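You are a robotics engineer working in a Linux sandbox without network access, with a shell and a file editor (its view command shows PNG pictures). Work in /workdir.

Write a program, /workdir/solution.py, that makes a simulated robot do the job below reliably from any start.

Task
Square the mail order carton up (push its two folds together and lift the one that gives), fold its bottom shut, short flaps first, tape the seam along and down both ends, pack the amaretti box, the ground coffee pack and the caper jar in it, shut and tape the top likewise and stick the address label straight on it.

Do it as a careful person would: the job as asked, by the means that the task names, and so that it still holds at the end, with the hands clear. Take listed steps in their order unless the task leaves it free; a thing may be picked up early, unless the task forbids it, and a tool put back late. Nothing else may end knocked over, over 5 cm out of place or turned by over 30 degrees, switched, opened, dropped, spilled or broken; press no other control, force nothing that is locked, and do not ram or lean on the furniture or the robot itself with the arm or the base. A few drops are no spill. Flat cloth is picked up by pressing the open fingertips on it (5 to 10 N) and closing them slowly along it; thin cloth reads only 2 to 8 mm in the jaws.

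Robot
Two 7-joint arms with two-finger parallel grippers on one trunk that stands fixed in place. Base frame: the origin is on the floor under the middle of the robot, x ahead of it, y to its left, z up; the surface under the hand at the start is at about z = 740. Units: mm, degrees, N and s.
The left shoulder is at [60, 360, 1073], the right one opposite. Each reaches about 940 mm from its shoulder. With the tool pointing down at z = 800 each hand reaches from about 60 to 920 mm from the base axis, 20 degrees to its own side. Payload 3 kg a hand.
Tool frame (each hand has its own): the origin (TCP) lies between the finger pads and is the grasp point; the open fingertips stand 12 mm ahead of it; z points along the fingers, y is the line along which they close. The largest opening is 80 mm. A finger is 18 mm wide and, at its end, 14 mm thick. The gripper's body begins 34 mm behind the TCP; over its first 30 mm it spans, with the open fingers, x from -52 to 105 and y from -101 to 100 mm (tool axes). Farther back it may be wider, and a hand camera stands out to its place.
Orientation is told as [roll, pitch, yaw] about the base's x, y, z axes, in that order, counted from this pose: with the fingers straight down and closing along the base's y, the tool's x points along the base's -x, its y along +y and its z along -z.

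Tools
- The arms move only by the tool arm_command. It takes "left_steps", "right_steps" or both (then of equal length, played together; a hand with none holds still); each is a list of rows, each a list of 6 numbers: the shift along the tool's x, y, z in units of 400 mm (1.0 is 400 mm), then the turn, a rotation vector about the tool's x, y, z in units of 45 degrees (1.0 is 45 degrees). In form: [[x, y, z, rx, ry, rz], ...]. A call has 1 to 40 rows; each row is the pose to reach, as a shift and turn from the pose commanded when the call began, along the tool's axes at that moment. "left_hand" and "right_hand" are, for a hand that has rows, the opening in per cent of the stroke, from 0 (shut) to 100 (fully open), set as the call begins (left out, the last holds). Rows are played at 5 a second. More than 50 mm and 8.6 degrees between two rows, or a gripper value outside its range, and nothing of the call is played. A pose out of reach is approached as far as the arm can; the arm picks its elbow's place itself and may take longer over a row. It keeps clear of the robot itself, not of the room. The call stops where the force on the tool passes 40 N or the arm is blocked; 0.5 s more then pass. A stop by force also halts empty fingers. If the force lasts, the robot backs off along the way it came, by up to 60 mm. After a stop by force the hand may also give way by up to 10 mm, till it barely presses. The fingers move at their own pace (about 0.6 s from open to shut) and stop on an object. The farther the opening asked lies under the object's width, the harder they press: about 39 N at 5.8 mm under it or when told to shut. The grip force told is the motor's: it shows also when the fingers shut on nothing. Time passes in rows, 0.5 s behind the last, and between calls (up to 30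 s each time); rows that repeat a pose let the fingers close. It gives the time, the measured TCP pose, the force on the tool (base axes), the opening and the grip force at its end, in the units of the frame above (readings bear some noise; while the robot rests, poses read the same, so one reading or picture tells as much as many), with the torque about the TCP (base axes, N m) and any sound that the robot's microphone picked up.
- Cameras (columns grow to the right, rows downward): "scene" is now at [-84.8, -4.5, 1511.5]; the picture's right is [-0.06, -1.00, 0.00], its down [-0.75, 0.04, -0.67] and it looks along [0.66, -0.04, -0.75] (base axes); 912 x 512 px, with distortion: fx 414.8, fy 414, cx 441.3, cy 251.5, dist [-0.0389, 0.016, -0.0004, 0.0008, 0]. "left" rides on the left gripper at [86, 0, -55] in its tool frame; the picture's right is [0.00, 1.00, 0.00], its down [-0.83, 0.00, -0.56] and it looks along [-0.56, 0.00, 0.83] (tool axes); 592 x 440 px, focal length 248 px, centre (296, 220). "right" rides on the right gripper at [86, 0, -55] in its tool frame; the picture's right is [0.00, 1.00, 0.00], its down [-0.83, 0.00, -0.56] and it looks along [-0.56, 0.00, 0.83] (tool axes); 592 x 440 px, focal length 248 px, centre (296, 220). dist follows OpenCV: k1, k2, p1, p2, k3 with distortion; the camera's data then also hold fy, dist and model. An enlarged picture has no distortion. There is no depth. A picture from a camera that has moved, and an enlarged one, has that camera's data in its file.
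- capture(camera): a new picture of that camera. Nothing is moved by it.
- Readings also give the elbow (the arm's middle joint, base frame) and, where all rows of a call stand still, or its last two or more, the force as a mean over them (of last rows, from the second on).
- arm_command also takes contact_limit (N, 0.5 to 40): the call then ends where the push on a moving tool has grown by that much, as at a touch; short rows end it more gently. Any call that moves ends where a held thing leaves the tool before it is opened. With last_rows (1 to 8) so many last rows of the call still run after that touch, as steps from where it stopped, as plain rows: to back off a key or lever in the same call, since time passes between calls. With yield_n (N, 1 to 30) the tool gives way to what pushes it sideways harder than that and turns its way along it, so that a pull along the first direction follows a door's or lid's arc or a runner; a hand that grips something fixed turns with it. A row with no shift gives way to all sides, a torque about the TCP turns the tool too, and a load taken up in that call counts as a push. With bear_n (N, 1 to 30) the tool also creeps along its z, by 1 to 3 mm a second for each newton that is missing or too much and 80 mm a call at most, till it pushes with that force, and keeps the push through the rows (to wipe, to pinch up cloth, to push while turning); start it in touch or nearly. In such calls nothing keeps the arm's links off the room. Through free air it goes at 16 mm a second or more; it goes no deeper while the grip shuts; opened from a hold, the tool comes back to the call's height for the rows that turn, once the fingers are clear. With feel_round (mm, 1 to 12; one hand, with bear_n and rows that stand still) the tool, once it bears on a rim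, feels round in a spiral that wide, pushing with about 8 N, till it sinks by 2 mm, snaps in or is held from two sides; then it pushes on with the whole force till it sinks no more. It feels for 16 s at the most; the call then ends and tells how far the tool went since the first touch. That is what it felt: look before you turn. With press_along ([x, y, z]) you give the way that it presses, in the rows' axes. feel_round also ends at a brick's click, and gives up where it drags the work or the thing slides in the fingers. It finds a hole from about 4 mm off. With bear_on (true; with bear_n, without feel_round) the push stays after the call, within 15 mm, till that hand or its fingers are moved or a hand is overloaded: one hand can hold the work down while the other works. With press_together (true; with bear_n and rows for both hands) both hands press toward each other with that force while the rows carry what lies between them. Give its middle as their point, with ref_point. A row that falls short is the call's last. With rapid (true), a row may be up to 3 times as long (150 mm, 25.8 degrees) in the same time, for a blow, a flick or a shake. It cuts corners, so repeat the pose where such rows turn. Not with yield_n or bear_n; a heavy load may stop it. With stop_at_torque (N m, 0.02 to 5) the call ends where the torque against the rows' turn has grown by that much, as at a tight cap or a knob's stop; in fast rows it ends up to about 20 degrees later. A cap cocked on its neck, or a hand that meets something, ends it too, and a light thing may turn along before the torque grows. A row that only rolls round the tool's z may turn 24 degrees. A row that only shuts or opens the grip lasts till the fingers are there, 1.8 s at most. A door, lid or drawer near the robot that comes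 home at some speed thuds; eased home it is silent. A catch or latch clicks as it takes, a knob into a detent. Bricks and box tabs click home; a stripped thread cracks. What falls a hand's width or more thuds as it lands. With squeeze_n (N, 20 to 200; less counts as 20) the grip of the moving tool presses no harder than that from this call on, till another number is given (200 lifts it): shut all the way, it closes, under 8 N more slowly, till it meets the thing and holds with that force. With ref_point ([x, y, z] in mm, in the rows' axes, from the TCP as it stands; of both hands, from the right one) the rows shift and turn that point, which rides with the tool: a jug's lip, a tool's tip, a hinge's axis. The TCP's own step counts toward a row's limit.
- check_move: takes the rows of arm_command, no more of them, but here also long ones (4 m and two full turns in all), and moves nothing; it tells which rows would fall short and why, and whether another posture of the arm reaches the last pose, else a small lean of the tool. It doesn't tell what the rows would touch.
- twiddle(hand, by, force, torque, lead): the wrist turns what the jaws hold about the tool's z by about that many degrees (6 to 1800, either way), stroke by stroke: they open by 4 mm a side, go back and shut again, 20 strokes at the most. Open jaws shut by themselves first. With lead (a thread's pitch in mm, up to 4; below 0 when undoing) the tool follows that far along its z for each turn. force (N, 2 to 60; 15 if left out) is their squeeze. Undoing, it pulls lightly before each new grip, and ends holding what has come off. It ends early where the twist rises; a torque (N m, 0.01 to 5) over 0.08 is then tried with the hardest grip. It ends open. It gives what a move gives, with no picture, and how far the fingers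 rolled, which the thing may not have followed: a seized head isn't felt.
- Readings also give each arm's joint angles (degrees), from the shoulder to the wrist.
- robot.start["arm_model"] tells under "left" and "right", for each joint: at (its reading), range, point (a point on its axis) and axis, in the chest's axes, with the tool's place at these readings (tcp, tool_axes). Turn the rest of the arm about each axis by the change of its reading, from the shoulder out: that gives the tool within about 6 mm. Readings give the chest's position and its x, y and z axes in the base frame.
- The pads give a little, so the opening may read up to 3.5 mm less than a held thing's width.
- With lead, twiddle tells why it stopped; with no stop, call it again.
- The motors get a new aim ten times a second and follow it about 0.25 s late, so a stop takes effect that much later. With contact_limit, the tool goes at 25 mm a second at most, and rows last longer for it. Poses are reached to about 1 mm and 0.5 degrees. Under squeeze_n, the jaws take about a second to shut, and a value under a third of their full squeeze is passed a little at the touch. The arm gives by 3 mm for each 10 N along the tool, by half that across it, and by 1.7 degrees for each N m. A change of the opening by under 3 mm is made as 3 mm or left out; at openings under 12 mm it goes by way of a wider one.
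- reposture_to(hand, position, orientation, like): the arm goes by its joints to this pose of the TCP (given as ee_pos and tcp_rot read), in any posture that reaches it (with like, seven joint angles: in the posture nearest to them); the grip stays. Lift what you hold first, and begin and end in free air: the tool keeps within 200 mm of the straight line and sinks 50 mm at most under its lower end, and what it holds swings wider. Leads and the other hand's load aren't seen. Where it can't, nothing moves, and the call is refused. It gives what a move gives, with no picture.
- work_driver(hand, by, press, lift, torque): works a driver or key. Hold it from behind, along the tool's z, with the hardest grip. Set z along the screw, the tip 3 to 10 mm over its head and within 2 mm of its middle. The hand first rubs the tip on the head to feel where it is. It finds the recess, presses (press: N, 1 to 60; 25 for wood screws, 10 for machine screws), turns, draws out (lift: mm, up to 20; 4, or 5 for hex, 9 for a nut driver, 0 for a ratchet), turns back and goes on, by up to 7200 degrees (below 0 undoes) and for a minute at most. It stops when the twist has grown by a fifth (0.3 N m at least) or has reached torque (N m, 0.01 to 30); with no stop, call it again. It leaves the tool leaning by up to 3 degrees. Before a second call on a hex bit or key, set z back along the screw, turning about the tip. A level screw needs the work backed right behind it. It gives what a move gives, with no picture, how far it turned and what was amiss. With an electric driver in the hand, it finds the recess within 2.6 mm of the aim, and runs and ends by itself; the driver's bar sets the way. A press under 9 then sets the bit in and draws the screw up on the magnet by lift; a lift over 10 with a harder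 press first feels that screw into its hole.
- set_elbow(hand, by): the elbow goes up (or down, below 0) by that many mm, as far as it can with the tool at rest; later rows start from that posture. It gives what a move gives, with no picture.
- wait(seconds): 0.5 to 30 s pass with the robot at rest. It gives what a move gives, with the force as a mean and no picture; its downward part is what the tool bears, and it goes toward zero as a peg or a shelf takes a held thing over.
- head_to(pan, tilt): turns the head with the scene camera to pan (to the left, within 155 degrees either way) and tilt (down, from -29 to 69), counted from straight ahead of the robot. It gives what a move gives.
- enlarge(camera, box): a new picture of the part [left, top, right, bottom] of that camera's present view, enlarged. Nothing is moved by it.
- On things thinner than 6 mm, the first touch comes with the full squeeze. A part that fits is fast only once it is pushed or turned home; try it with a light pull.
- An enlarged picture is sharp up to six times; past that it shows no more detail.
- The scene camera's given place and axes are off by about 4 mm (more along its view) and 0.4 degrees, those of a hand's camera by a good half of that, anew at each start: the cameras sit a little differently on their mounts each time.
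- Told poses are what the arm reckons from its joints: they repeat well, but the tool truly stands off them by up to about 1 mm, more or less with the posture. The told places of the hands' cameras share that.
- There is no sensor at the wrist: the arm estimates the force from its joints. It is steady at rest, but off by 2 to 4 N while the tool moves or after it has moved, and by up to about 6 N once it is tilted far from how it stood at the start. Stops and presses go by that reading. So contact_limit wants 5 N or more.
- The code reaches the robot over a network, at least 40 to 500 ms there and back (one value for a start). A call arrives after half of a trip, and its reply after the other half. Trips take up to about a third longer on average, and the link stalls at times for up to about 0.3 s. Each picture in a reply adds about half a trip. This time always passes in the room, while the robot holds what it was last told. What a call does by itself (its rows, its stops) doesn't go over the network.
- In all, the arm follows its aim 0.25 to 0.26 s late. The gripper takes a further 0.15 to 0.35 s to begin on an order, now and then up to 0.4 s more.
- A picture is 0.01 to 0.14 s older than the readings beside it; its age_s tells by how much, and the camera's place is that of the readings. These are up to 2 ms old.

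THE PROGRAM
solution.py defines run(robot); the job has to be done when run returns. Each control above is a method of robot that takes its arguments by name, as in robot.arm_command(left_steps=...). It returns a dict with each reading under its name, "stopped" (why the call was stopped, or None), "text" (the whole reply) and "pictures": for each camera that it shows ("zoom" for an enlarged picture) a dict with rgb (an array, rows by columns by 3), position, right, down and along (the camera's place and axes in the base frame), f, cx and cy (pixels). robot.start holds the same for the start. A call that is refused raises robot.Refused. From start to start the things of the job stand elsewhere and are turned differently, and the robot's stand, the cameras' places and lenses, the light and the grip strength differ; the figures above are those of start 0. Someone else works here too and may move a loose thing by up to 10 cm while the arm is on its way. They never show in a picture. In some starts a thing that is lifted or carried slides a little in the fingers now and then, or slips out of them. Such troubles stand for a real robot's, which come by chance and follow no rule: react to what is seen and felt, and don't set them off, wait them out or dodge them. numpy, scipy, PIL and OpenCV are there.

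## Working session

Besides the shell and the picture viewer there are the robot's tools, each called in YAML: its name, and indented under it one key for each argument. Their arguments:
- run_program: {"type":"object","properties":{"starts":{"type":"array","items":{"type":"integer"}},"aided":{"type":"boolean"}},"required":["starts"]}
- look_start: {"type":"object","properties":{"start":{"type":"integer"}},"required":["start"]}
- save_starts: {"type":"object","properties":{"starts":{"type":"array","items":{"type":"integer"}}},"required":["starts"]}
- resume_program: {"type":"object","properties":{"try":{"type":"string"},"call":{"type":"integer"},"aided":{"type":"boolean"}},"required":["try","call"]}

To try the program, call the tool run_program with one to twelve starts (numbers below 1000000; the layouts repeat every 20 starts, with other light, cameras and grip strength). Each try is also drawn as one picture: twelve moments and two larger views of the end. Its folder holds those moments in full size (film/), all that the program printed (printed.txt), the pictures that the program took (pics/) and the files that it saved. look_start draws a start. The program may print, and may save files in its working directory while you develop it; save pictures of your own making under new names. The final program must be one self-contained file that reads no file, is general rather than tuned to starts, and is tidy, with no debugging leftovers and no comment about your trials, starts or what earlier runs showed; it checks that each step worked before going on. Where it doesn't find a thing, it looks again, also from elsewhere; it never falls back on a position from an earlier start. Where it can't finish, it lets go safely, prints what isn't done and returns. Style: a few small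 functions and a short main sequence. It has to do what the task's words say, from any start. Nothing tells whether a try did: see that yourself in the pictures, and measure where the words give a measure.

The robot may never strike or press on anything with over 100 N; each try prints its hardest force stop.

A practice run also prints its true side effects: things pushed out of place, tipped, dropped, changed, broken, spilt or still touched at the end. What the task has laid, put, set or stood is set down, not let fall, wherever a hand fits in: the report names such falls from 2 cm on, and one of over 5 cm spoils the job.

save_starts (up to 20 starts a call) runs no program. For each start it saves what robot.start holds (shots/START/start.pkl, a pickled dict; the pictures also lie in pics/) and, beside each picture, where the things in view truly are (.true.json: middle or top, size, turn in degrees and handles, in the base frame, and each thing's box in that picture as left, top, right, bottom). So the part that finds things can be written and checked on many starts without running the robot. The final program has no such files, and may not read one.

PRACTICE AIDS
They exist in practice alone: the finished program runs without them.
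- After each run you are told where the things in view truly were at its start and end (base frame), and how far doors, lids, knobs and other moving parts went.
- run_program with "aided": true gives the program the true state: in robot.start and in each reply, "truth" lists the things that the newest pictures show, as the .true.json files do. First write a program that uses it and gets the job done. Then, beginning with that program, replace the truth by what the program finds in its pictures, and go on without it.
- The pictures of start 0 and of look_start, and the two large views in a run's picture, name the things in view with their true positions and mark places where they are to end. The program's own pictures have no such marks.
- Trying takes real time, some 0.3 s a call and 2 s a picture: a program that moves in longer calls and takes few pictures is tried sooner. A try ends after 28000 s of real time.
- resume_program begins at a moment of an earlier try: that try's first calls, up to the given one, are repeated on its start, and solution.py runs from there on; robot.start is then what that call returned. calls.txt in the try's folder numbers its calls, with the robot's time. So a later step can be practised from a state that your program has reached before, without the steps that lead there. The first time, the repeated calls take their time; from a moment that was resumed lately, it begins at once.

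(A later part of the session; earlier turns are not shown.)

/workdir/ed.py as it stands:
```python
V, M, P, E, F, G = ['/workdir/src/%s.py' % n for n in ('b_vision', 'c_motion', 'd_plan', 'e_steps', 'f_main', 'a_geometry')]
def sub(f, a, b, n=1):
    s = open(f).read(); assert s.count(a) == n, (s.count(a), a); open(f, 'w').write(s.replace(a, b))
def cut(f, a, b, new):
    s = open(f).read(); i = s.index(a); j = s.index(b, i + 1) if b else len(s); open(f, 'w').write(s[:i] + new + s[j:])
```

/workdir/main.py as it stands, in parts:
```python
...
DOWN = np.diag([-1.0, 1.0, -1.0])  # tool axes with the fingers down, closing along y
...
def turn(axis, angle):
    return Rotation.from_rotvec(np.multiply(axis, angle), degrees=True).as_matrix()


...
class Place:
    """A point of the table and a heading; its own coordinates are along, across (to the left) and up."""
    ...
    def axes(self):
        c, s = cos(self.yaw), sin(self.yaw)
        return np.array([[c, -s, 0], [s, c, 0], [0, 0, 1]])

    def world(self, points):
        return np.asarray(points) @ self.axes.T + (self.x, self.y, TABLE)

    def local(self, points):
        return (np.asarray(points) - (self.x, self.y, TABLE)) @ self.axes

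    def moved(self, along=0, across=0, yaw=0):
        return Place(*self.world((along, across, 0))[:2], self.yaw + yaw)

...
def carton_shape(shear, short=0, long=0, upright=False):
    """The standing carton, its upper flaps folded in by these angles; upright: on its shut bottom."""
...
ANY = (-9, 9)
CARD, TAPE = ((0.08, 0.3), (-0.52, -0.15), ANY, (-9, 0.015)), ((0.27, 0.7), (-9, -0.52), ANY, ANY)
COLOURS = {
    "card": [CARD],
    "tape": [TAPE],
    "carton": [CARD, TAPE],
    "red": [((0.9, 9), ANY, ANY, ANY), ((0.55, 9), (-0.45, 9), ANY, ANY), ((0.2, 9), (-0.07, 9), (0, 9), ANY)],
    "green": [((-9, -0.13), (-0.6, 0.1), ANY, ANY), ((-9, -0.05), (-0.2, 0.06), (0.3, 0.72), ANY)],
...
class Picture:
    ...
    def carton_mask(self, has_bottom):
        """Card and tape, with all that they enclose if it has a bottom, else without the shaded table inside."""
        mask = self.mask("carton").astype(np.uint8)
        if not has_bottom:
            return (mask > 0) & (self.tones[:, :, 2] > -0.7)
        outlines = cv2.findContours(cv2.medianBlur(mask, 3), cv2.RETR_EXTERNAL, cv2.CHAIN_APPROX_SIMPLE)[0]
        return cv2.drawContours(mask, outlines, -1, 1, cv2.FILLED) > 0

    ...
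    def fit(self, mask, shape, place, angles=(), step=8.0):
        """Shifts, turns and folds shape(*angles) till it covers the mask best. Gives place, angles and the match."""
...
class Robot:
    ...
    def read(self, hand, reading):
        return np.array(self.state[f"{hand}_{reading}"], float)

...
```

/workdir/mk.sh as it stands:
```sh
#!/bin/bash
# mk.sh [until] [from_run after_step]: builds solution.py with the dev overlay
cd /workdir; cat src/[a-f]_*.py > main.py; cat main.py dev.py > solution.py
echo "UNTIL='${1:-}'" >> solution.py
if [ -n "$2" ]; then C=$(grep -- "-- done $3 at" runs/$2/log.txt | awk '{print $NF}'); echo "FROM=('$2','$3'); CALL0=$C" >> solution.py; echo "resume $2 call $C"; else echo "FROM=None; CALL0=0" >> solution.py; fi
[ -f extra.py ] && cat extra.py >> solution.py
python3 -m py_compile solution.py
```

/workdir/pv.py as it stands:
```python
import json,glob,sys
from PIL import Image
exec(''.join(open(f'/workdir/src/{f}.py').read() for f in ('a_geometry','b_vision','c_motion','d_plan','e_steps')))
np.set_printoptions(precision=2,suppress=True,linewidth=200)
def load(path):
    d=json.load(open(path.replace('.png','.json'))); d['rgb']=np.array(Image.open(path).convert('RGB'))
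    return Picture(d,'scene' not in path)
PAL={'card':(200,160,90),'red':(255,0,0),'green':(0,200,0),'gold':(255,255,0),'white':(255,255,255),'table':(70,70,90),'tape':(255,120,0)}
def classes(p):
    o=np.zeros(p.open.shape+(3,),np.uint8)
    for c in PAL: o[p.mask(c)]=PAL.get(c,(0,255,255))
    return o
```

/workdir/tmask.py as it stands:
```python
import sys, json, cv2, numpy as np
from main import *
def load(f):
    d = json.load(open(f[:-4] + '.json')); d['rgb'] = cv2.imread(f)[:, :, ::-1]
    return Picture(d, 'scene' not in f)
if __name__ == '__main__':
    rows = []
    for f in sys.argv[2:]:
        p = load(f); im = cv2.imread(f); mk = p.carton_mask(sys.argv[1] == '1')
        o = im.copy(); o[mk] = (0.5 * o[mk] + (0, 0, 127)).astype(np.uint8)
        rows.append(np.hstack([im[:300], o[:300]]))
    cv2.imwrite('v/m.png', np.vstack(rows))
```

View /workdir/v/m.png

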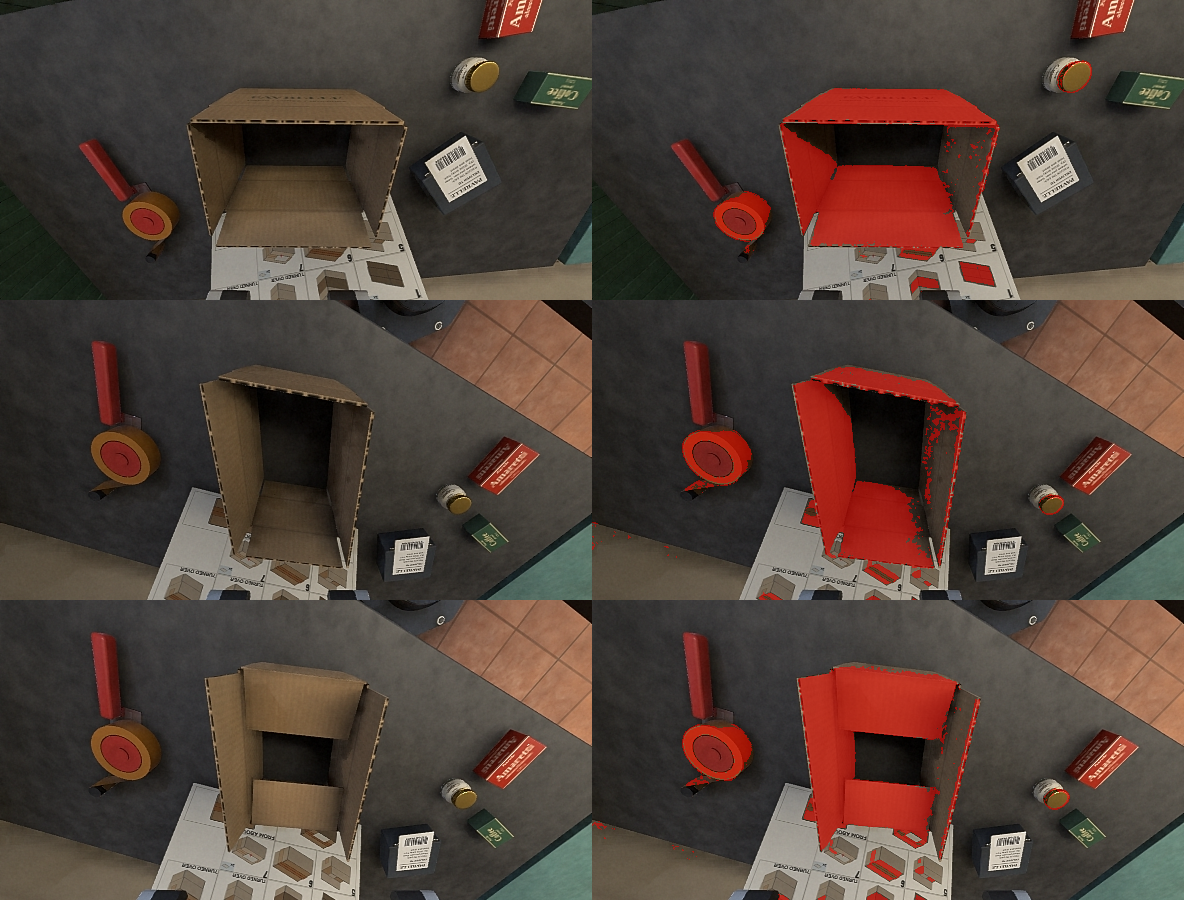

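```bash
cd /workdir; python3 - <<'E'
from tmask import *
np.set_printoptions(precision=2, suppress=True)
for f,pts in (('066',{'shaded wall':(375,160),'shaded wall low':(355,160),'lit wall':(280,200),'dark left':(228,135),'table in':(290,145),'table shadow':(430,120),'table':(300,40),'leaflet':(300,255)}),
 ('079',{'shaded wall':(355,150),'shaded low':(338,150),'flap':(207,100),'table in':(290,140),'table':(300,30),'tbl r':(400,150),'floor':(520,60),'wall':(40,270)}),
 ('093',{'shaded wall':(370,150),'shaded low':(345,160),'near wall':(290,67),'table in':(290,155),'table':(300,30),'tbl r':(410,150)})):
    p=load('runs/091_start110/p%s_right.png'%f)
    for k,(x,y) in pts.items(): print(f,k,p.tones[y-2:y+3,x-2:x+3].reshape(-1,4).mean(0), p.tones[y-2:y+3,x-2:x+3].reshape(-1,4).std(0)[:2])
E
cat cstat.py | head -40; cat tv9.py | head -50
```

```text
066 shaded wall [ 0.13 -0.11 -0.09  0.01] [0.01 0.01]
066 shaded wall low [ 0.13 -0.11 -0.18  0.02] [0.01 0.01]
066 lit wall [ 0.17 -0.27  0.26 -0.1 ] [0.01 0.01]
066 dark left [ 0.43 -0.72 -1.27 -0.29] [0.02 0.06]
066 table in [ 0.22 -0.24 -1.74 -0.02] [0.05 0.07]
066 table shadow [ 0.01 -0.03 -0.03 -0.02] [0.01 0.01]
066 table [-0.    0.01  0.28  0.01] [0.   0.01]
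066 leaflet [-0.03  0.03  0.82 -0.  ] [0. 0.]
079 shaded wall [ 0.14 -0.13 -0.11  0.01] [0.01 0.01]
079 shaded low [ 0.16 -0.15 -0.5   0.01] [0.01 0.01]
079 flap [ 0.16 -0.24  0.22 -0.08] [0.01 0.03]
079 table in [ 0.07 -0.05 -0.96  0.01] [0.02 0.03]
079 table [-0.01  0.03 -0.01  0.02] [0.01 0.01]
079 tbl r [ 0.01 -0.03  0.04 -0.02] [0.01 0.01]
079 floor [ 0.3  -0.17  0.44  0.13] [0.01 0.01]
079 wall [ 0.07 -0.13  0.24 -0.06] [0.   0.01]
093 shaded wall [ 0.14 -0.13 -0.05  0.01] [0.01 0.02]
093 shaded low [ 0.13 -0.11 -0.22  0.02] [0.01 0.01]
093 near wall [ 0.11 -0.12  0.13 -0.02] [0.02 0.03]
093 table in [ 0.02 -0.05 -0.81 -0.03] [0.01 0.02]
093 table [-0.01  0.03  0.05  0.02] [0.01 0.01]
093 tbl r [ 0.   -0.03  0.03 -0.03] [0.01 0.01]
import glob,json,numpy as np,cv2
from geo import *
from lays import *
np.set_printoptions(precision=2)
def patch(c,P):
    d=(P-c['position'])@c['along']
    if d.min()<30: return None
    uv=proj(c,P).round().astype(int); h,w=c['rgb'].shape[:2]
    if (uv<2).any() or (uv[:,0]>w-3).any() or (uv[:,1]>h-3).any(): return None
    if w==592 and uv[:,1].max()>283: return None
    return cv2.blur(c['rgb'],(3,3))[uv[:,1],uv[:,0]].astype(float)
def grid(c,yaw,a0,a1,b0,b1,z):
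    a,b=np.meshgrid(np.linspace(a0,a1,12),np.linspace(b0,b1,12)); y=np.radians(yaw)
    return np.c_[c[0]+a.ravel()*np.cos(y)-b.ravel()*np.sin(y),c[1]+a.ravel()*np.sin(y)+b.ravel()*np.cos(y),np.full(a.size,z)]
def chroma(p): p=np.log(p+4); return np.stack([p[...,0]-p[...,1],p[...,2]-p[...,1],p[...,1]],-1)
def grey(im):
    q=chroma(cv2.blur(im,(5,5))[::4,::4].reshape(-1,3).astype(float)); q=q[(q[:,2]>3.3)&(q[:,2]<4.8)]
    m=np.array([.05,-.02])
    for r in (.25,.15,.08,.05): m=np.median(q[np.hypot(*(q[:,:2]-m).T)<r,:2],0)
    return np.r_[m,np.median(q[np.hypot(*(q[:,:2]-m).T)<.05,2])]
S={}
for s in range(10):
    T=layout(s)
    for f in sorted(glob.glob(f'runs/013_start{s}/pics/0*.png'))[3:]:
        c=load(f); g=grey(c['rgb']); k='S' if 'scene' in f else 'H'
        S.setdefault(k+' grey',[]).append(g)
        for n,key,box in [('card','back wall',(-40,40,-40,40,752)),('red','amaretti box',(-40,40,-18,18,790)),('green','ground coffee pack',(-35,35,-16,16,785)),('gold','caper jar',(-10,10,-10,10,800)),('label','address label',(-28,28,-45,45,815)),('hub','red tape gun',(26,46,0,20,798)),('handle','red tape gun',(-130,-50,-20,-12,780)),('roll','red tape gun',(30,42,52,57,794)),('feeder','label feeder',(-40,40,40,50,815))]:
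            t=T.get(key) or T.get('mail order carton '+key)
            if not t: continue
            p=patch(c,grid(t['centre'],t.get('yaw',0),*box))
            if p is not None: S.setdefault(k+' '+n,[]).append(np.median(chroma(p),0)-g)
        for n,P in [('floor',grid((EDGE[s]-45,-200),0,-15,15,-100,100,740)),('table',grid((EDGE[s]+25,250),0,-8,8,-50,50,740))]:
            p=patch(c,P)
            if p is not None: S.setdefault(k+' '+n,[]).append(np.median(chroma(p),0)-g)
for k in sorted(S): a=np.array(S[k]); print('%-9s'%k,len(a),'min',a.min(0),'med',np.median(a,0),'max',a.max(0))
# refits the lying, tipped, held and flat sightings of a run with the present code
from pv import *
import re,pickle
for r in sorted(glob.glob(sys.argv[1])):
    log=open(r+'/log.txt').read(); ce=pickle.load(open(r+'/after_make_room.pkl','rb'))['camera_error']['right']; o=''
    for part in log.split('\n== ')[1:]:
        step=part.split('\n')[0]
        for m in re.finditer(r'\[(\d+)\] picture right [^\n]*\n\s+(saw carton|held at|saw flat carton) \((\S+) (\S+) (\S+)\) (\[.*?\])?.*?match (\S+)',part):
            p=load(f'{r}/p{int(m[1]):03d}_right.png'); p.origin-=turn(Z,np.degrees(np.arctan2(p.axes[2,1],p.axes[2,0])))@DOWN@ce; t=Place(*map(float,m.group(3,4,5)))
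            a=list(map(float,(m[6] or '[]')[1:-1].split())); up=step=='tape_top'
            if m[2]=='held at': k='H'; q,b,mt=p.fit(p.carton_mask(up),lambda:carton_shape(90,90,90,up),t)
            elif m[2]=='saw flat carton':
                if step!='open_carton': continue
                k='F'; q,b,mt=p.fit(p.mask('card'),lambda:lying_shape(2),t)
            elif len(a)==1 and step!='turn_over': k='L'; q,b,mt=max([p.fit(p.carton_mask(False),lying_shape,t,[x],step=16) for x in (2,20,35)],key=lambda f:f[2])
            else: continue
            d=t.local(q.world(0*Z)); o+=' %s%.0f,%.0f%s %.2f>%.2f'%(k,d[0],d[1],'(%.0f>%.0f)'%(a[0],b[0]) if a else '',float(m[7]),mt)
    print(r[9:],o)
```

```bash
cd /workdir; cat > tfit.py <<'E'
"""refits the standing-carton sightings of dev runs with mask variants; prints errors against the truth"""
import sys, re, glob, pickle, json, numpy as np, cv2
from multiprocessing import Pool
import main as m
from main import *
from tmask import load
GUESS = {'stand_carton_up': (28,0,0), 'square_carton': None, 'lift_to_taping_place': (85,0,0), 'bring_to_spot': (85,0,0), 'fold_short_bottom_flaps': None, 'fold_long_bottom_flaps': None, 'tape_bottom': None, 'splay_top': None, 'pack_goods': None, 'fold_top': None, 'tape_top': None}
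def cases(r):
    log = open(r + '/log.txt').read(); T = json.load(open(r + '/truth.json')); out = []; seen = set()
    ce = pickle.load(open(r + '/after_make_room.pkl', 'rb'))['camera_error']['right']
    upright = False
    for part in log.split('\n== ')[1:]:
        step = part.split('\n')[0]
        if step == 'turn_over': upright = True; continue
        if step in ('make_room', 'open_carton', 'stick_label'): continue
        for mm in re.finditer(r'\[(\d+)\] picture right ([^\n]*)C\[([^\]]*)\] yaw (\S+)', part):
            a = dict((k, int(v)) for k, v in re.findall(r'(\w+)=(-?\d+)', mm[2])); c = list(map(float, mm[3].split()))
            if abs(c[2] - (797 if upright else 871)) > 3: continue
            j = json.load(open('%s/p%03d_right.json' % (r, int(mm[1]))))
            if abs(j['position'][2] - 740 - (112 if upright else 187) - 285 - 55) > 8: continue
            shear = a.get('lw', a.get('rw', 90)); e = 't' if upright else 'b'
            sh = [a[k + e + 'f'] for k in 'lr' if k + e + 'f' in a]; lo = [a[k + e + 'f'] for k in 'fb' if k + e + 'f' in a]
            if not sh or not lo: continue
            key = (shear // 6, int(np.mean(sh)) // 30, int(np.mean(lo)) // 30, upright, round(float(mm[4]) / 20))
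            if key in seen: continue
            seen.add(key); out.append((r, int(mm[1]), step, upright, c[0], c[1], float(mm[4]), shear, np.mean(sh), np.mean(lo), ce))
    return out
def work(case):
    r, n, step, upright, x, y, yaw, shear, sh, lo, ce = case
    res = []
    for v in VARIANTS:
        p = load('%s/p%03d_right.png' % (r, n)); p.origin -= turn(Z, np.degrees(np.arctan2(p.axes[2, 1], p.axes[2, 0]))) @ DOWN @ ce
        t = Place(x, y, yaw); rng = np.random.default_rng(n)
        q, b, mt = p.fit(v(p, upright), lambda *a: carton_shape(*a, upright), t.moved(*rng.uniform(-8, 8, 2), rng.uniform(-3, 3)), (28 if shear < 50 else 85, 0 if sh < 20 else 92, round(lo / 45) * 45), step=16)
        d = t.local(q.world(0 * Z)); res.append((d[0], d[1], q.yaw - yaw, b[0] - shear, mt))
    return case[:4], np.array(res)
exec(open('variants.py').read())
if __name__ == '__main__':
    cs = [c for g in sys.argv[1:] for r in sorted(glob.glob('runs/' + g)) if glob.glob(r + '/truth.json') and glob.glob(r + '/after_make_room.pkl') for c in cases(r)]
    print(len(cs), 'cases')
    with Pool(2) as P: R = P.map(work, cs)
    pickle.dump(R, open('v/fit.pkl', 'wb')); A = np.array([x[1] for x in R]); np.set_printoptions(precision=2, suppress=True, linewidth=200)
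    for i, v in enumerate(VARIANTS):
        e = np.hypot(A[:, i, 0], A[:, i, 1])
        print('%-10s' % v.__name__, 'pos 50/90/97/max', np.percentile(e, [50, 90, 97, 100]), 'yaw', np.percentile(abs(A[:, i, 2]), [90, 100]), 'shear', np.percentile(abs(A[:, i, 3]), [90, 100]), 'match', np.percentile(A[:, i, 4], [0, 3, 10, 50]))
    worst = np.argsort(-np.hypot(A[:, :, 0], A[:, :, 1]).max(1))[:14]
    for k in worst: print(R[k][0][0][5:], *R[k][0][1:3], ' | '.join('%.0f %.0f %.1f %.0f m%.2f' % tuple(a) for a in A[k]))
E
cat > variants.py <<'E'
SH = ((0.09, 0.25), (-0.2, -0.08), (-0.7, 9), (-9, 0.05))
def inb(p, b): return cv2.inRange(p.tones, np.array(b, float)[:, 0].copy(), np.array(b, float)[:, 1].copy()) > 0
def present(p, up): return p.carton_mask(up)
def as_card(p, up):
    old = COLOURS['carton']; COLOURS['carton'] = old + [SH]
    k = p.carton_mask(up); COLOURS['carton'] = old; return k
def neutral(p, up):
    k = p.carton_mask(up); p.open &= k | ~inb(p, SH); return k
VARIANTS = [present, as_card, neutral]
E
ls -d runs/0[789]*/ | wc -l; time python3 tfit.py '091*' '088*' '084*'
```

```text
88
232 cases
present    pos 50/90/97/max [ 1.57  3.26 12.86 26.41] yaw [0.95 2.59] shear [5.2 5.8] match [0.74 0.83 0.91 0.97]
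as_card    pos 50/90/97/max [ 1.52  3.01  4.21 26.41] yaw [0.83 2.32] shear [5.2 6.1] match [0.86 0.9  0.92 0.97]
neutral    pos 50/90/97/max [ 1.49  3.    4.23 26.87] yaw [0.9  1.99] shear [5.2 6.4] match [0.85 0.9  0.92 0.97]
088_start41 364 fold_top -4 26 -0.7 3 m0.96 | -4 26 -0.1 2 m0.96 | -4 27 -0.2 2 m0.96
091_start110 93 fold_short_bottom_flaps 5 -22 0.2 2 m0.84 | 3 -7 0.7 -0 m0.91 | 4 -7 0.4 0 m0.91
091_start110 79 lift_to_taping_place 1 -20 0.7 5 m0.74 | 2 -5 0.4 1 m0.86 | 3 -5 0.6 1 m0.85
091_start110 62 square_carton -17 -7 2.0 2 m0.80 | -1 -7 -0.7 1 m0.88 | -0 -5 0.2 0 m0.88
084_start46 93 square_carton -18 -1 2.2 0 m0.81 | -1 -2 0.4 0 m0.86 | -2 -1 0.4 -0 m0.85
084_start34 96 square_carton -18 -2 1.8 1 m0.80 | 0 -1 -0.8 0 m0.92 | -0 -1 -0.6 0 m0.90
084_start57 91 square_carton -13 0 1.3 2 m0.84 | 2 -0 -0.2 1 m0.93 | 1 0 -0.2 1 m0.94
088_start78 96 square_carton -13 -3 2.1 0 m0.84 | 1 -3 -0.6 1 m0.93 | 0 -2 -0.0 1 m0.93
084_start48 103 square_carton -11 -0 2.6 -0 m0.83 | 3 -0 -0.1 0 m0.91 | 4 -0 -0.1 1 m0.91
091_start110 47 stand_carton_up -0 -6 -0.2 4 m0.94 | -1 -4 0.7 1 m0.96 | -1 -5 -0.1 3 m0.96
084_start48 359 fold_top -1 5 0.7 4 m0.98 | -1 4 0.7 4 m0.98 | -1 5 1.0 4 m0.98
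088_start68 102 fold_short_bottom_flaps 1 -4 0.4 1 m0.95 | 1 -5 0.4 0 m0.94 | 1 -4 0.4 0 m0.95
084_start46 78 stand_carton_up 1 -3 0.1 2 m0.94 | 0 -1 0.1 1 m0.96 | 1 -4 0.1 3 m0.95
084_start40 91 turn_carton_to_spot 1 0 0.1 1 m0.93 | 4 -0 0.1 0 m0.88 | 1 0 0.1 -0 m0.93
real	0m52.428s
user	1m34.417s
sys	0m1.430s
```

```bash
cd /workdir; cat > variants.py <<'E'
def inb(p, b): return cv2.inRange(p.tones, np.array(b, float)[:, 0].copy(), np.array(b, float)[:, 1].copy()) > 0
def present(p, up): return p.carton_mask(up)
def mk(name, SH):
    def f(p, up):
        old = COLOURS['carton']; COLOURS['carton'] = old + [SH]
        k = p.carton_mask(up); COLOURS['carton'] = old; return k
    f.__name__ = name; return f
def neutral(p, up):
    k = p.carton_mask(up); p.open &= k | ~inb(p, ((0.06, 0.25), (-0.2, -0.05), (-0.7, 9), (-9, 0.06))); return k
VARIANTS = [present, mk('a', ((0.09, 0.25), (-0.2, -0.08), (-0.7, 9), (-9, 0.05))), mk('b', ((0.08, 0.22), (-0.2, -0.06), (-0.7, 9), (-9, 0.06))), neutral]
E
time python3 tfit.py '091*' '08*' '07[2-9]*'
```

```text
472 cases
present    pos 50/90/97/max [ 1.62  3.48  7.55 26.41] yaw [0.95 2.59] shear [5.2 7. ] match [0.68 0.83 0.9  0.97]
a          pos 50/90/97/max [ 1.61  3.31  4.92 26.41] yaw [0.89 2.32] shear [5.35 9.2 ] match [0.83 0.87 0.91 0.96]
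b          pos 50/90/97/max [ 1.64  3.25  4.91 26.41] yaw [0.85 1.92] shear [5.2 8.9] match [0.83 0.87 0.91 0.96]
neutral    pos 50/90/97/max [ 1.61  3.19  4.66 26.41] yaw [0.9  2.05] shear [5.2 6.4] match [0.83 0.89 0.92 0.97]
088_start41 364 fold_top -4 26 -0.7 3 m0.96 | -4 26 -0.1 2 m0.96 | -4 26 -0.1 2 m0.96 | -4 26 -0.5 3 m0.97
091_start110 93 fold_short_bottom_flaps 5 -22 0.2 2 m0.84 | 3 -7 0.7 -0 m0.91 | 2 -7 0.4 0 m0.92 | 4 -7 0.4 0 m0.92
091_start110 79 lift_to_taping_place 1 -20 0.7 5 m0.74 | 2 -5 0.4 1 m0.86 | 2 -5 0.6 1 m0.87 | 3 -5 0.7 1 m0.86
072_start18 98 square_carton -20 -2 2.2 3 m0.77 | 1 -2 0.1 1 m0.90 | 1 -2 0.1 0 m0.91 | 1 -2 0.1 0 m0.91
091_start110 62 square_carton -17 -7 2.0 2 m0.80 | -1 -7 -0.7 1 m0.88 | -1 -7 -0.7 1 m0.89 | -0 -4 -0.6 1 m0.89
084_start46 93 square_carton -18 -1 2.2 0 m0.81 | -1 -2 0.4 0 m0.86 | -0 -2 0.1 1 m0.90 | -1 -2 0.7 -0 m0.92
084_start34 96 square_carton -18 -2 1.8 1 m0.80 | 0 -1 -0.8 0 m0.92 | 0 -1 -0.6 0 m0.92 | 0 -1 -0.8 1 m0.92
084_start57 91 square_carton -13 0 1.3 2 m0.84 | 2 -0 -0.2 1 m0.93 | 1 0 -0.3 1 m0.94 | 3 0 -0.2 2 m0.95
088_start78 96 square_carton -13 -3 2.1 0 m0.84 | 1 -3 -0.6 1 m0.93 | 1 -3 -0.6 1 m0.93 | -0 -2 -0.3 0 m0.93
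084_start48 103 square_carton -11 -0 2.6 -0 m0.83 | 3 -0 -0.1 0 m0.91 | 3 -1 0.0 0 m0.91 | 3 -0 -0.1 -0 m0.92
073_start38 252 splay_top -2 -9 -1.3 7 m0.96 | -2 -2 0.0 6 m0.98 | -2 -2 0.0 6 m0.98 | -2 -2 -0.1 6 m0.99
073_start21 150 turn_carton_to_spot 7 -4 1.3 3 m0.83 | 8 -4 1.7 2 m0.83 | 8 -5 1.1 4 m0.83 | 8 -4 1.7 3 m0.84
073_start22 146 fold_short_bottom_flaps -3 -8 0.7 1 m0.96 | -3 -8 0.7 1 m0.96 | -3 -8 0.7 1 m0.96 | -3 -8 1.0 1 m0.97
073_start20 89 turn_carton_to_spot 5 0 0.2 4 m0.79 | 9 1 1.4 2 m0.84 | 9 1 1.4 2 m0.84 | 7 1 0.8 2 m0.85
real	2m10.015s
user	4m5.790s
sys	0m2.510s
```

```bash
cd /workdir; python3 - <<'E'
from ed import *
sub(V,'''CARD, TAPE = ((0.08, 0.3), (-0.52, -0.15), ANY, (-9, 0.015)), ((0.27, 0.7), (-9, -0.52), ANY, ANY)
''','''CARD, TAPE = ((0.08, 0.3), (-0.52, -0.15), ANY, (-9, 0.015)), ((0.27, 0.7), (-9, -0.52), ANY, ANY)
SHADED_CARD = (0.08, 0.22), (-0.2, -0.06), (-0.7, 9), (-9, 0.06)
''')
sub(V,'"carton": [CARD, TAPE],','"carton": [CARD, SHADED_CARD, TAPE],')
E
./mk.sh; grep -A3 "^\[364\]" runs/088_start41/log.txt | cut -c1-200; python3 tv9.py 'runs/088*'; python3 tv9.py 'runs/084*'; python3 tv9.py 'runs/091*'; python3 tmask.py 0 runs/073_start20/p089_right.png runs/091_start110/p062_right.png runs/088_start41/p364_right.png
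```

```text
[364] picture right bbf=90 btf=5 bw=92 fbf=90 ftf=-52 lbf=89 ltf=59 lw=87 rtf=86 rw=87 C[ 478.  -220.5  797. ] yaw 14.3 
   saw carton (467.2 -196.2 14.0) [ 89.7  76.8 -14. ]  match 0.96
[365] stroke_short_flaps:985 t=781 l p[580.  -10.5 989.5] r[  0 -18 -76] F[-0.6 -1.  -0.8] T[ -6 -15  15] o80.0 g0 e1351 | r p[ 354.8 -382.9  990.2] r[  0 -18 104] F[ 1.4 -0.8  0.7] T[10 25 20] o79.7 
[366] stroke_short_flaps:986 t=786 l p[ 643.8 -145.1  901.7] r[  0 -18 -76] F[ 0.3 -2.5 -0.2] T[22 16 -7] o80.0 g0 e1231 | r p[ 291.1 -247.6  922.5] r[  0 -18 104] F[ 0.4 -1.5  0.3] T[10  6 13] o79.7 
start41  L0,0(0>0) 0.99>0.98 F0,0 0.99>0.99 L-0,1(37>39) 0.97>0.98 L0,0(38>39) 0.97>0.98 H0,-2 0.91>0.92
start47  L1,-0(1>3) 0.99>0.99 F0,0 0.99>0.99 L-1,0(39>38) 0.98>0.98 L0,-0(38>39) 0.98>0.98 H0,-0 0.90>0.92 H-0,-2 0.85>0.90 H-0,-2 0.92>0.93
start50  L-0,1(2>4) 0.99>0.99 F0,0 0.99>0.99 L0,0(33>34) 0.98>0.98 L-0,0(34>34) 0.98>0.98 H0,0 0.89>0.89 H1,-0 0.95>0.95
start54  L0,0(1>1) 0.99>0.99 F-1,-1 0.99>0.99 L1,0(36>38) 0.97>0.97 L0,0(36>37) 0.97>0.97 H0,-0 0.93>0.93 H0,-1 0.93>0.93
start55  L1,0(4>6) 0.99>0.99 F-0,0 0.98>0.98 L-1,0(40>40) 0.98>0.98 L-0,-1(40>40) 0.98>0.98 H-1,0 0.92>0.93 H0,-0 0.92>0.92
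start64  L0,0(4>4) 0.99>0.99 F0,0 0.98>0.98 L0,0(34>35) 0.99>0.99 L0,0(34>35) 0.99>0.99 H1,0 0.88>0.88 H1,-0 0.91>0.92
start68  L0,-0(5>5) 0.99>0.99 F0,0 0.98>0.98 L0,0(33>33) 0.98>0.98 L0,-0(32>33) 0.98>0.98 H1,-1 0.90>0.91 H0,2 0.92>0.93
start71  L0,-0(5>6) 0.99>0.99 F0,0 0.98>0.98 F-0,0 0.95>0.96 L0,-0(24>24) 0.98>0.98 L0,0(24>24) 0.98>0.98 H0,-0 0.90>0.90 H0,0 0.92>0.92
start77  L1,-1(1>3) 0.99>0.98 F0,-0 0.99>0.99 L0,-0(40>41) 0.98>0.97 L0,-0(40>41) 0.97>0.97 H-0,-3 0.91>0.92 H0,-2 0.93>0.94
start78  L0,0(1>1) 0.99>0.99 F0,0 0.99>0.99 L0,0(37>38) 0.98>0.98 L0,-0(36>38) 0.98>0.98 H-0,-4 0.90>0.92 H0,0 0.92>0.94
start79  L-0,0(4>4) 0.99>0.98 F0,0 0.98>0.98 L0,0(33>34) 0.99>0.98 L0,-0(33>34) 0.99>0.99 H0,0 0.92>0.93 H-0,-2 0.93>0.93
start32  L0,0(5>5) 0.99>0.99 F0,0 0.98>0.98 L0,1(7>8) 0.99>0.98 F-0,-0 0.97>0.97 L1,0(23>24) 0.99>0.98 L0,0(22>23) 0.98>0.98 H-0,-2 0.91>0.92 H-0,-1 0.93>0.94
start33  L-0,0(1>2) 0.99>0.99 F0,-0 0.99>0.98 L0,1(32>33) 0.98>0.99 L-0,0(32>33) 0.98>0.99 H0,0 0.91>0.92 H1,-3 0.93>0.94
start34  L1,0(2>4) 0.99>0.99 F0,0 0.98>0.98 L0,1(39>40) 0.97>0.97 L0,0(40>40) 0.98>0.98 H0,-2 0.92>0.93 H-1,-1 0.95>0.95
start40  L0,0(5>6) 0.99>0.99 F-1,-1 0.98>0.98 L0,0(40>41) 0.98>0.98 L1,1(40>41) 0.98>0.98 H1,-3 0.93>0.94 H-0,-2 0.94>0.94
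start41  L0,1(-1>1) 0.98>0.99 F0,0 0.99>0.99 L0,0(37>38) 0.97>0.98 L1,0(38>39) 0.97>0.98 H0,-3 0.90>0.91 H0,-2 0.86>0.87 H1,-2 0.86>0.87 H0,-2 0.86>0.87
start44  L1,0(2>4) 0.98>0.98 F0,0 0.99>0.99 L0,0(3>4) 0.99>0.99 F0,0 0.99>0.99 L0,0(38>39) 0.99>0.99 L1,0(38>39) 0.99>0.99 H0,-2 0.91>0.92 H-0,-1 0.92>0.93
start46  L1,0(2>4) 0.99>0.99 F-0,0 0.99>0.99 L0,1(33>35) 0.98>0.99 L1,1(32>34) 0.98>0.99 H0,-4 0.91>0.93 H0,-2 0.93>0.94
start48  L0,0(3>4) 0.99>0.99 F0,0 0.98>0.98 F0,-0 0.97>0.97 L-0,0(22>22) 0.98>0.98 L-1,0(22>23) 0.98>0.98 H-3,-9 0.82>0.91 H0,-4 0.85>0.91 H-0,-2 0.91>0.92
start57  L2,0(0>2) 0.99>0.98 F0,0 0.99>0.99 L0,-0(39>40) 0.98>0.98 L0,0(39>40) 0.98>0.98 H-2,-11 0.83>0.92 H-1,-9 0.84>0.91 H-0,-2 0.88>0.91 H0,-0 0.90>0.91
start59  L1,1(5>6) 0.99>0.98 F0,0 0.98>0.98 L-0,0(34>34) 0.98>0.98 L1,1(34>34) 0.99>0.98 H0,-0 0.93>0.94 H-1,-2 0.92>0.94
start62  L0,-0(4>5) 0.99>0.98 F0,0 0.98>0.98 L-0,-0(44>44) 0.98>0.98 L1,-0(42>43) 0.99>0.98 H0,-0 0.92>0.93 H0,-0 0.93>0.93
start71  L2,1(4>6) 0.99>0.99 F-0,-0 0.98>0.98 L0,0(41>41) 0.97>0.97 L0,0(40>40) 0.98>0.97 H0,-1 0.90>0.90 H0,-1 0.84>0.87 H1,-2 0.84>0.87 H0,-0 0.84>0.86
start100  L1,0(5>6) 0.99>0.99 F1,-1 0.98>0.98 L1,1(41>41) 0.98>0.97 L0,0(40>41) 0.98>0.97
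start110  L1,1(3>5) 0.99>0.99 F0,-0 0.99>0.98 L-1,1(40>40) 0.97>0.97 L0,1(39>40) 0.98>0.97Traceback (most recent call last):
  File "/workdir/tv9.py", line 5, in <module>
    log=open(r+'/log.txt').read(); ce=pickle.load(open(r+'/after_make_room.pkl','rb'))['camera_error']['right']; o=''
                                                  ~~~~^^^^^^^^^^^^^^^^^^^^^^^^^^^^^^^
FileNotFoundError: [Errno 2] No such file or directory: 'runs/088_start82/after_make_room.pkl'
```

View /workdir/v/m.png

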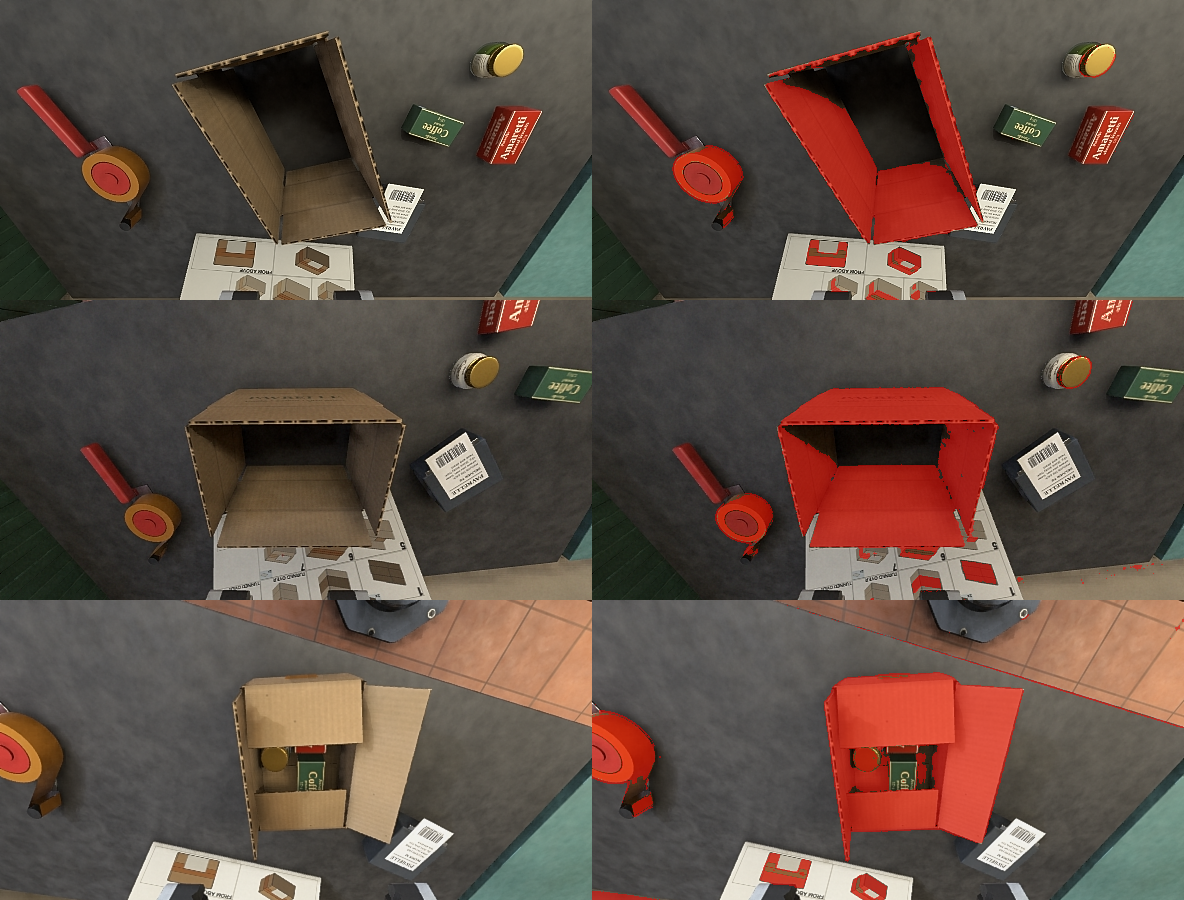

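```bash
cd /workdir; cat > solution.py <<'E'
def run(robot):
    s = robot.start
    print(s.get("text", "")[:900])
E
```

```text
(no output)
```

resume_program:
  try: "090_start100"
  call: 68
  aided: true

```text
start 100: the program ran to its end; ended at 191 s after 0 calls; force stops 0; side effects: parcel back bottom is still touched; picture: runs/092_start100/film.png
truly, at the start (base frame, mm): amaretti box middle [455.0, 7.0, 765.0], turned 80.0 degrees; mail order carton inside top [608.0, -127.0, 818.0], turned -147.0 degrees; ground coffee pack middle [563.0, 95.0, 762.0], turned -106.0 degrees; caper jar middle [456.0, 168.0, 770.0], turned 99.0 degrees; address label middle [725.0, 44.0, 815.0], turned -100.0 degrees; mail order carton back bottom flap middle [458.0, -173.0, 751.0], turned to 0.0 degrees (shut 90.0, open 0.0); mail order carton back wall middle [510.0, -251.0, 751.0], turned to 178.0 degrees (shut 90.0, open 0.0); mail order carton right bottom flap middle [431.0, -195.0, 744.0], turned to -0.0 degrees (shut 90.0, open 0.0); mail order carton back top flap middle [561.0, -329.0, 751.0], turned to 0.0 degrees (shut 90.0, open 0.0); mail order carton front bottom flap middle [583.0, -90.0, 742.0], turned to 0.0 degrees (shut 90.0, open 0.0); mail order carton left bottom flap middle [615.0, -74.0, 748.0], turned to 0.0 degrees (shut 90.0, open 0.0); mail order carton left wall middle [664.0, -149.0, 748.0], turned to 2.0 degrees (shut 90.0, open 0.0); label feeder middle [751.0, 40.0, 777.0], turned -100.0 degrees; mail order carton front top flap middle [687.0, -247.0, 742.0], turned to 0.0 degrees (shut 90.0, open 0.0); mail order carton left top flap middle [714.0, -224.0, 748.0], turned to 0.0 degrees (shut 90.0, open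 0.0)
truly, at the end (base frame, mm): mail order carton middle [534.0, -106.0, 871.0], turned -90.0 degrees; amaretti box middle [580.0, 250.0, 765.0], turned -180.0 degrees; ground coffee pack middle [563.0, 95.0, 762.0], turned -106.0 degrees; caper jar middle [456.0, 168.0, 770.0], turned 99.0 degrees; address label middle [725.0, 44.0, 815.0], turned -100.0 degrees; mail order carton back bottom flap middle [581.0, -249.0, 965.0], turned to -0.1 degrees (shut 90.0, open 0.0); mail order carton front bottom flap middle [534.0, -106.0, 965.0], turned to 0.0 degrees (shut 90.0, open 0.0); mail order carton left bottom flap middle [560.0, -67.0, 961.0], turned to -0.0 degrees (shut 90.0, open 0.0); mail order carton right bottom flap middle [555.0, -288.0, 961.0], turned to -0.1 degrees (shut 90.0, open 0.0); mail order carton back wall middle [581.0, -249.0, 871.0], turned to 162.9 degrees (shut 90.0, open 0.0); mail order carton left wall middle [560.0, -67.0, 871.0], turned to 17.1 degrees (shut 90.0, open 0.0); mail order carton right wall middle [555.0, -288.0, 871.0], turned to 17.1 degrees (shut 90.0, open 0.0); mail order carton back top flap middle [581.0, -249.0, 778.0], turned to -0.7 degrees (shut 90.0, open 0.0); mail order carton front top flap middle [535.0, -106.0, 778.0], turned to 2.5 degrees (shut 90.0, open 0.0); mail order carton left top flap middle [561.0, -67.0, 782.0], turned to -1.5 degrees (shut 90.0, open 0.0); mail order carton right top flap middle [555.0, -288.0, 782.0], turned to 1.3 degrees (shut 90.0, open 0.0)
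truly, parts that move: mail order carton back bottom flap turns from 90 (shut) to 0 (open) degrees: 0 at the start, -17.3 to 0 on the way, -0.1 at the end; mail order carton back wall turns from 90 (shut) to 0 (open) degrees: 178 at the start, 107.8 to 178 on the way, 162.9 at the end; mail order carton right bottom flap turns from 90 (shut) to 0 (open) degrees: -0 at the start, -0.1 to -0 on the way, -0.1 at the end; mail order carton back top flap turns from 90 (shut) to 0 (open) degrees: 0 at the start, -1 to 0 on the way, -0.7 at the end; mail order carton front bottom flap turns from 90 (shut) to 0 (open) degrees: 0 at the start, 0 to 0.1 on the way, 0 at the end; mail order carton left bottom flap turns from 90 (shut) to 0 (open) degrees: 0 at the start, 0 to 0 on the way, -0 at the end; mail order carton left wall turns from 90 (shut) to 0 (open) degrees: 2 at the start, 2 to 72.3 on the way, 17.1 at the end; mail order carton front top flap turns from 90 (shut) to 0 (open) degrees: 0 at the start, 0 to 2.5 on the way, 2.5 at the end
clock: 190.6
left_ee_pos: [581.3, -176.7, 1004.2]
left_tcp_rot: [0.4, 0.0, -90.3]
left_ft_force: [0.6, 0.9, 22.1]
left_ft_torque: [0.33, 0.04, 0.0]
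left_opening: 2.8
left_finger_force: 35.8
left_joint angles: [23.3, 46.4, 36.1, 66.9, -26.6, 74.2, -32.7]
left_elbow: [293.0, 206.9, 1241.9]
right_ee_pos: [449.8, -558.9, 1100.4]
right_tcp_rot: [-0.1, -0.2, -0.1]
right_ft_force: [0.7, 1.0, -1.0]
right_ft_torque: [-0.07, 0.15, 0.07]
right_opening: 59.8
right_finger_force: 0.1
right_joint angles: [-17.5, -20.6, -8.7, 135.9, -3.4, 64.4, -24.0]
right_elbow: [23.0, -360.8, 1396.8]
left joints allow a turn about the tool's z of: [180.0, -160.0]
chest position: [-0.2, 0.1, 1073.1]
chest axes: [[1.0, 0.0, 0.0004], [0.0, 1.0, -0.0001], [-0.0004, 0.0001, 1.0]]
head pan, tilt: [-10.0, 48.0]
```

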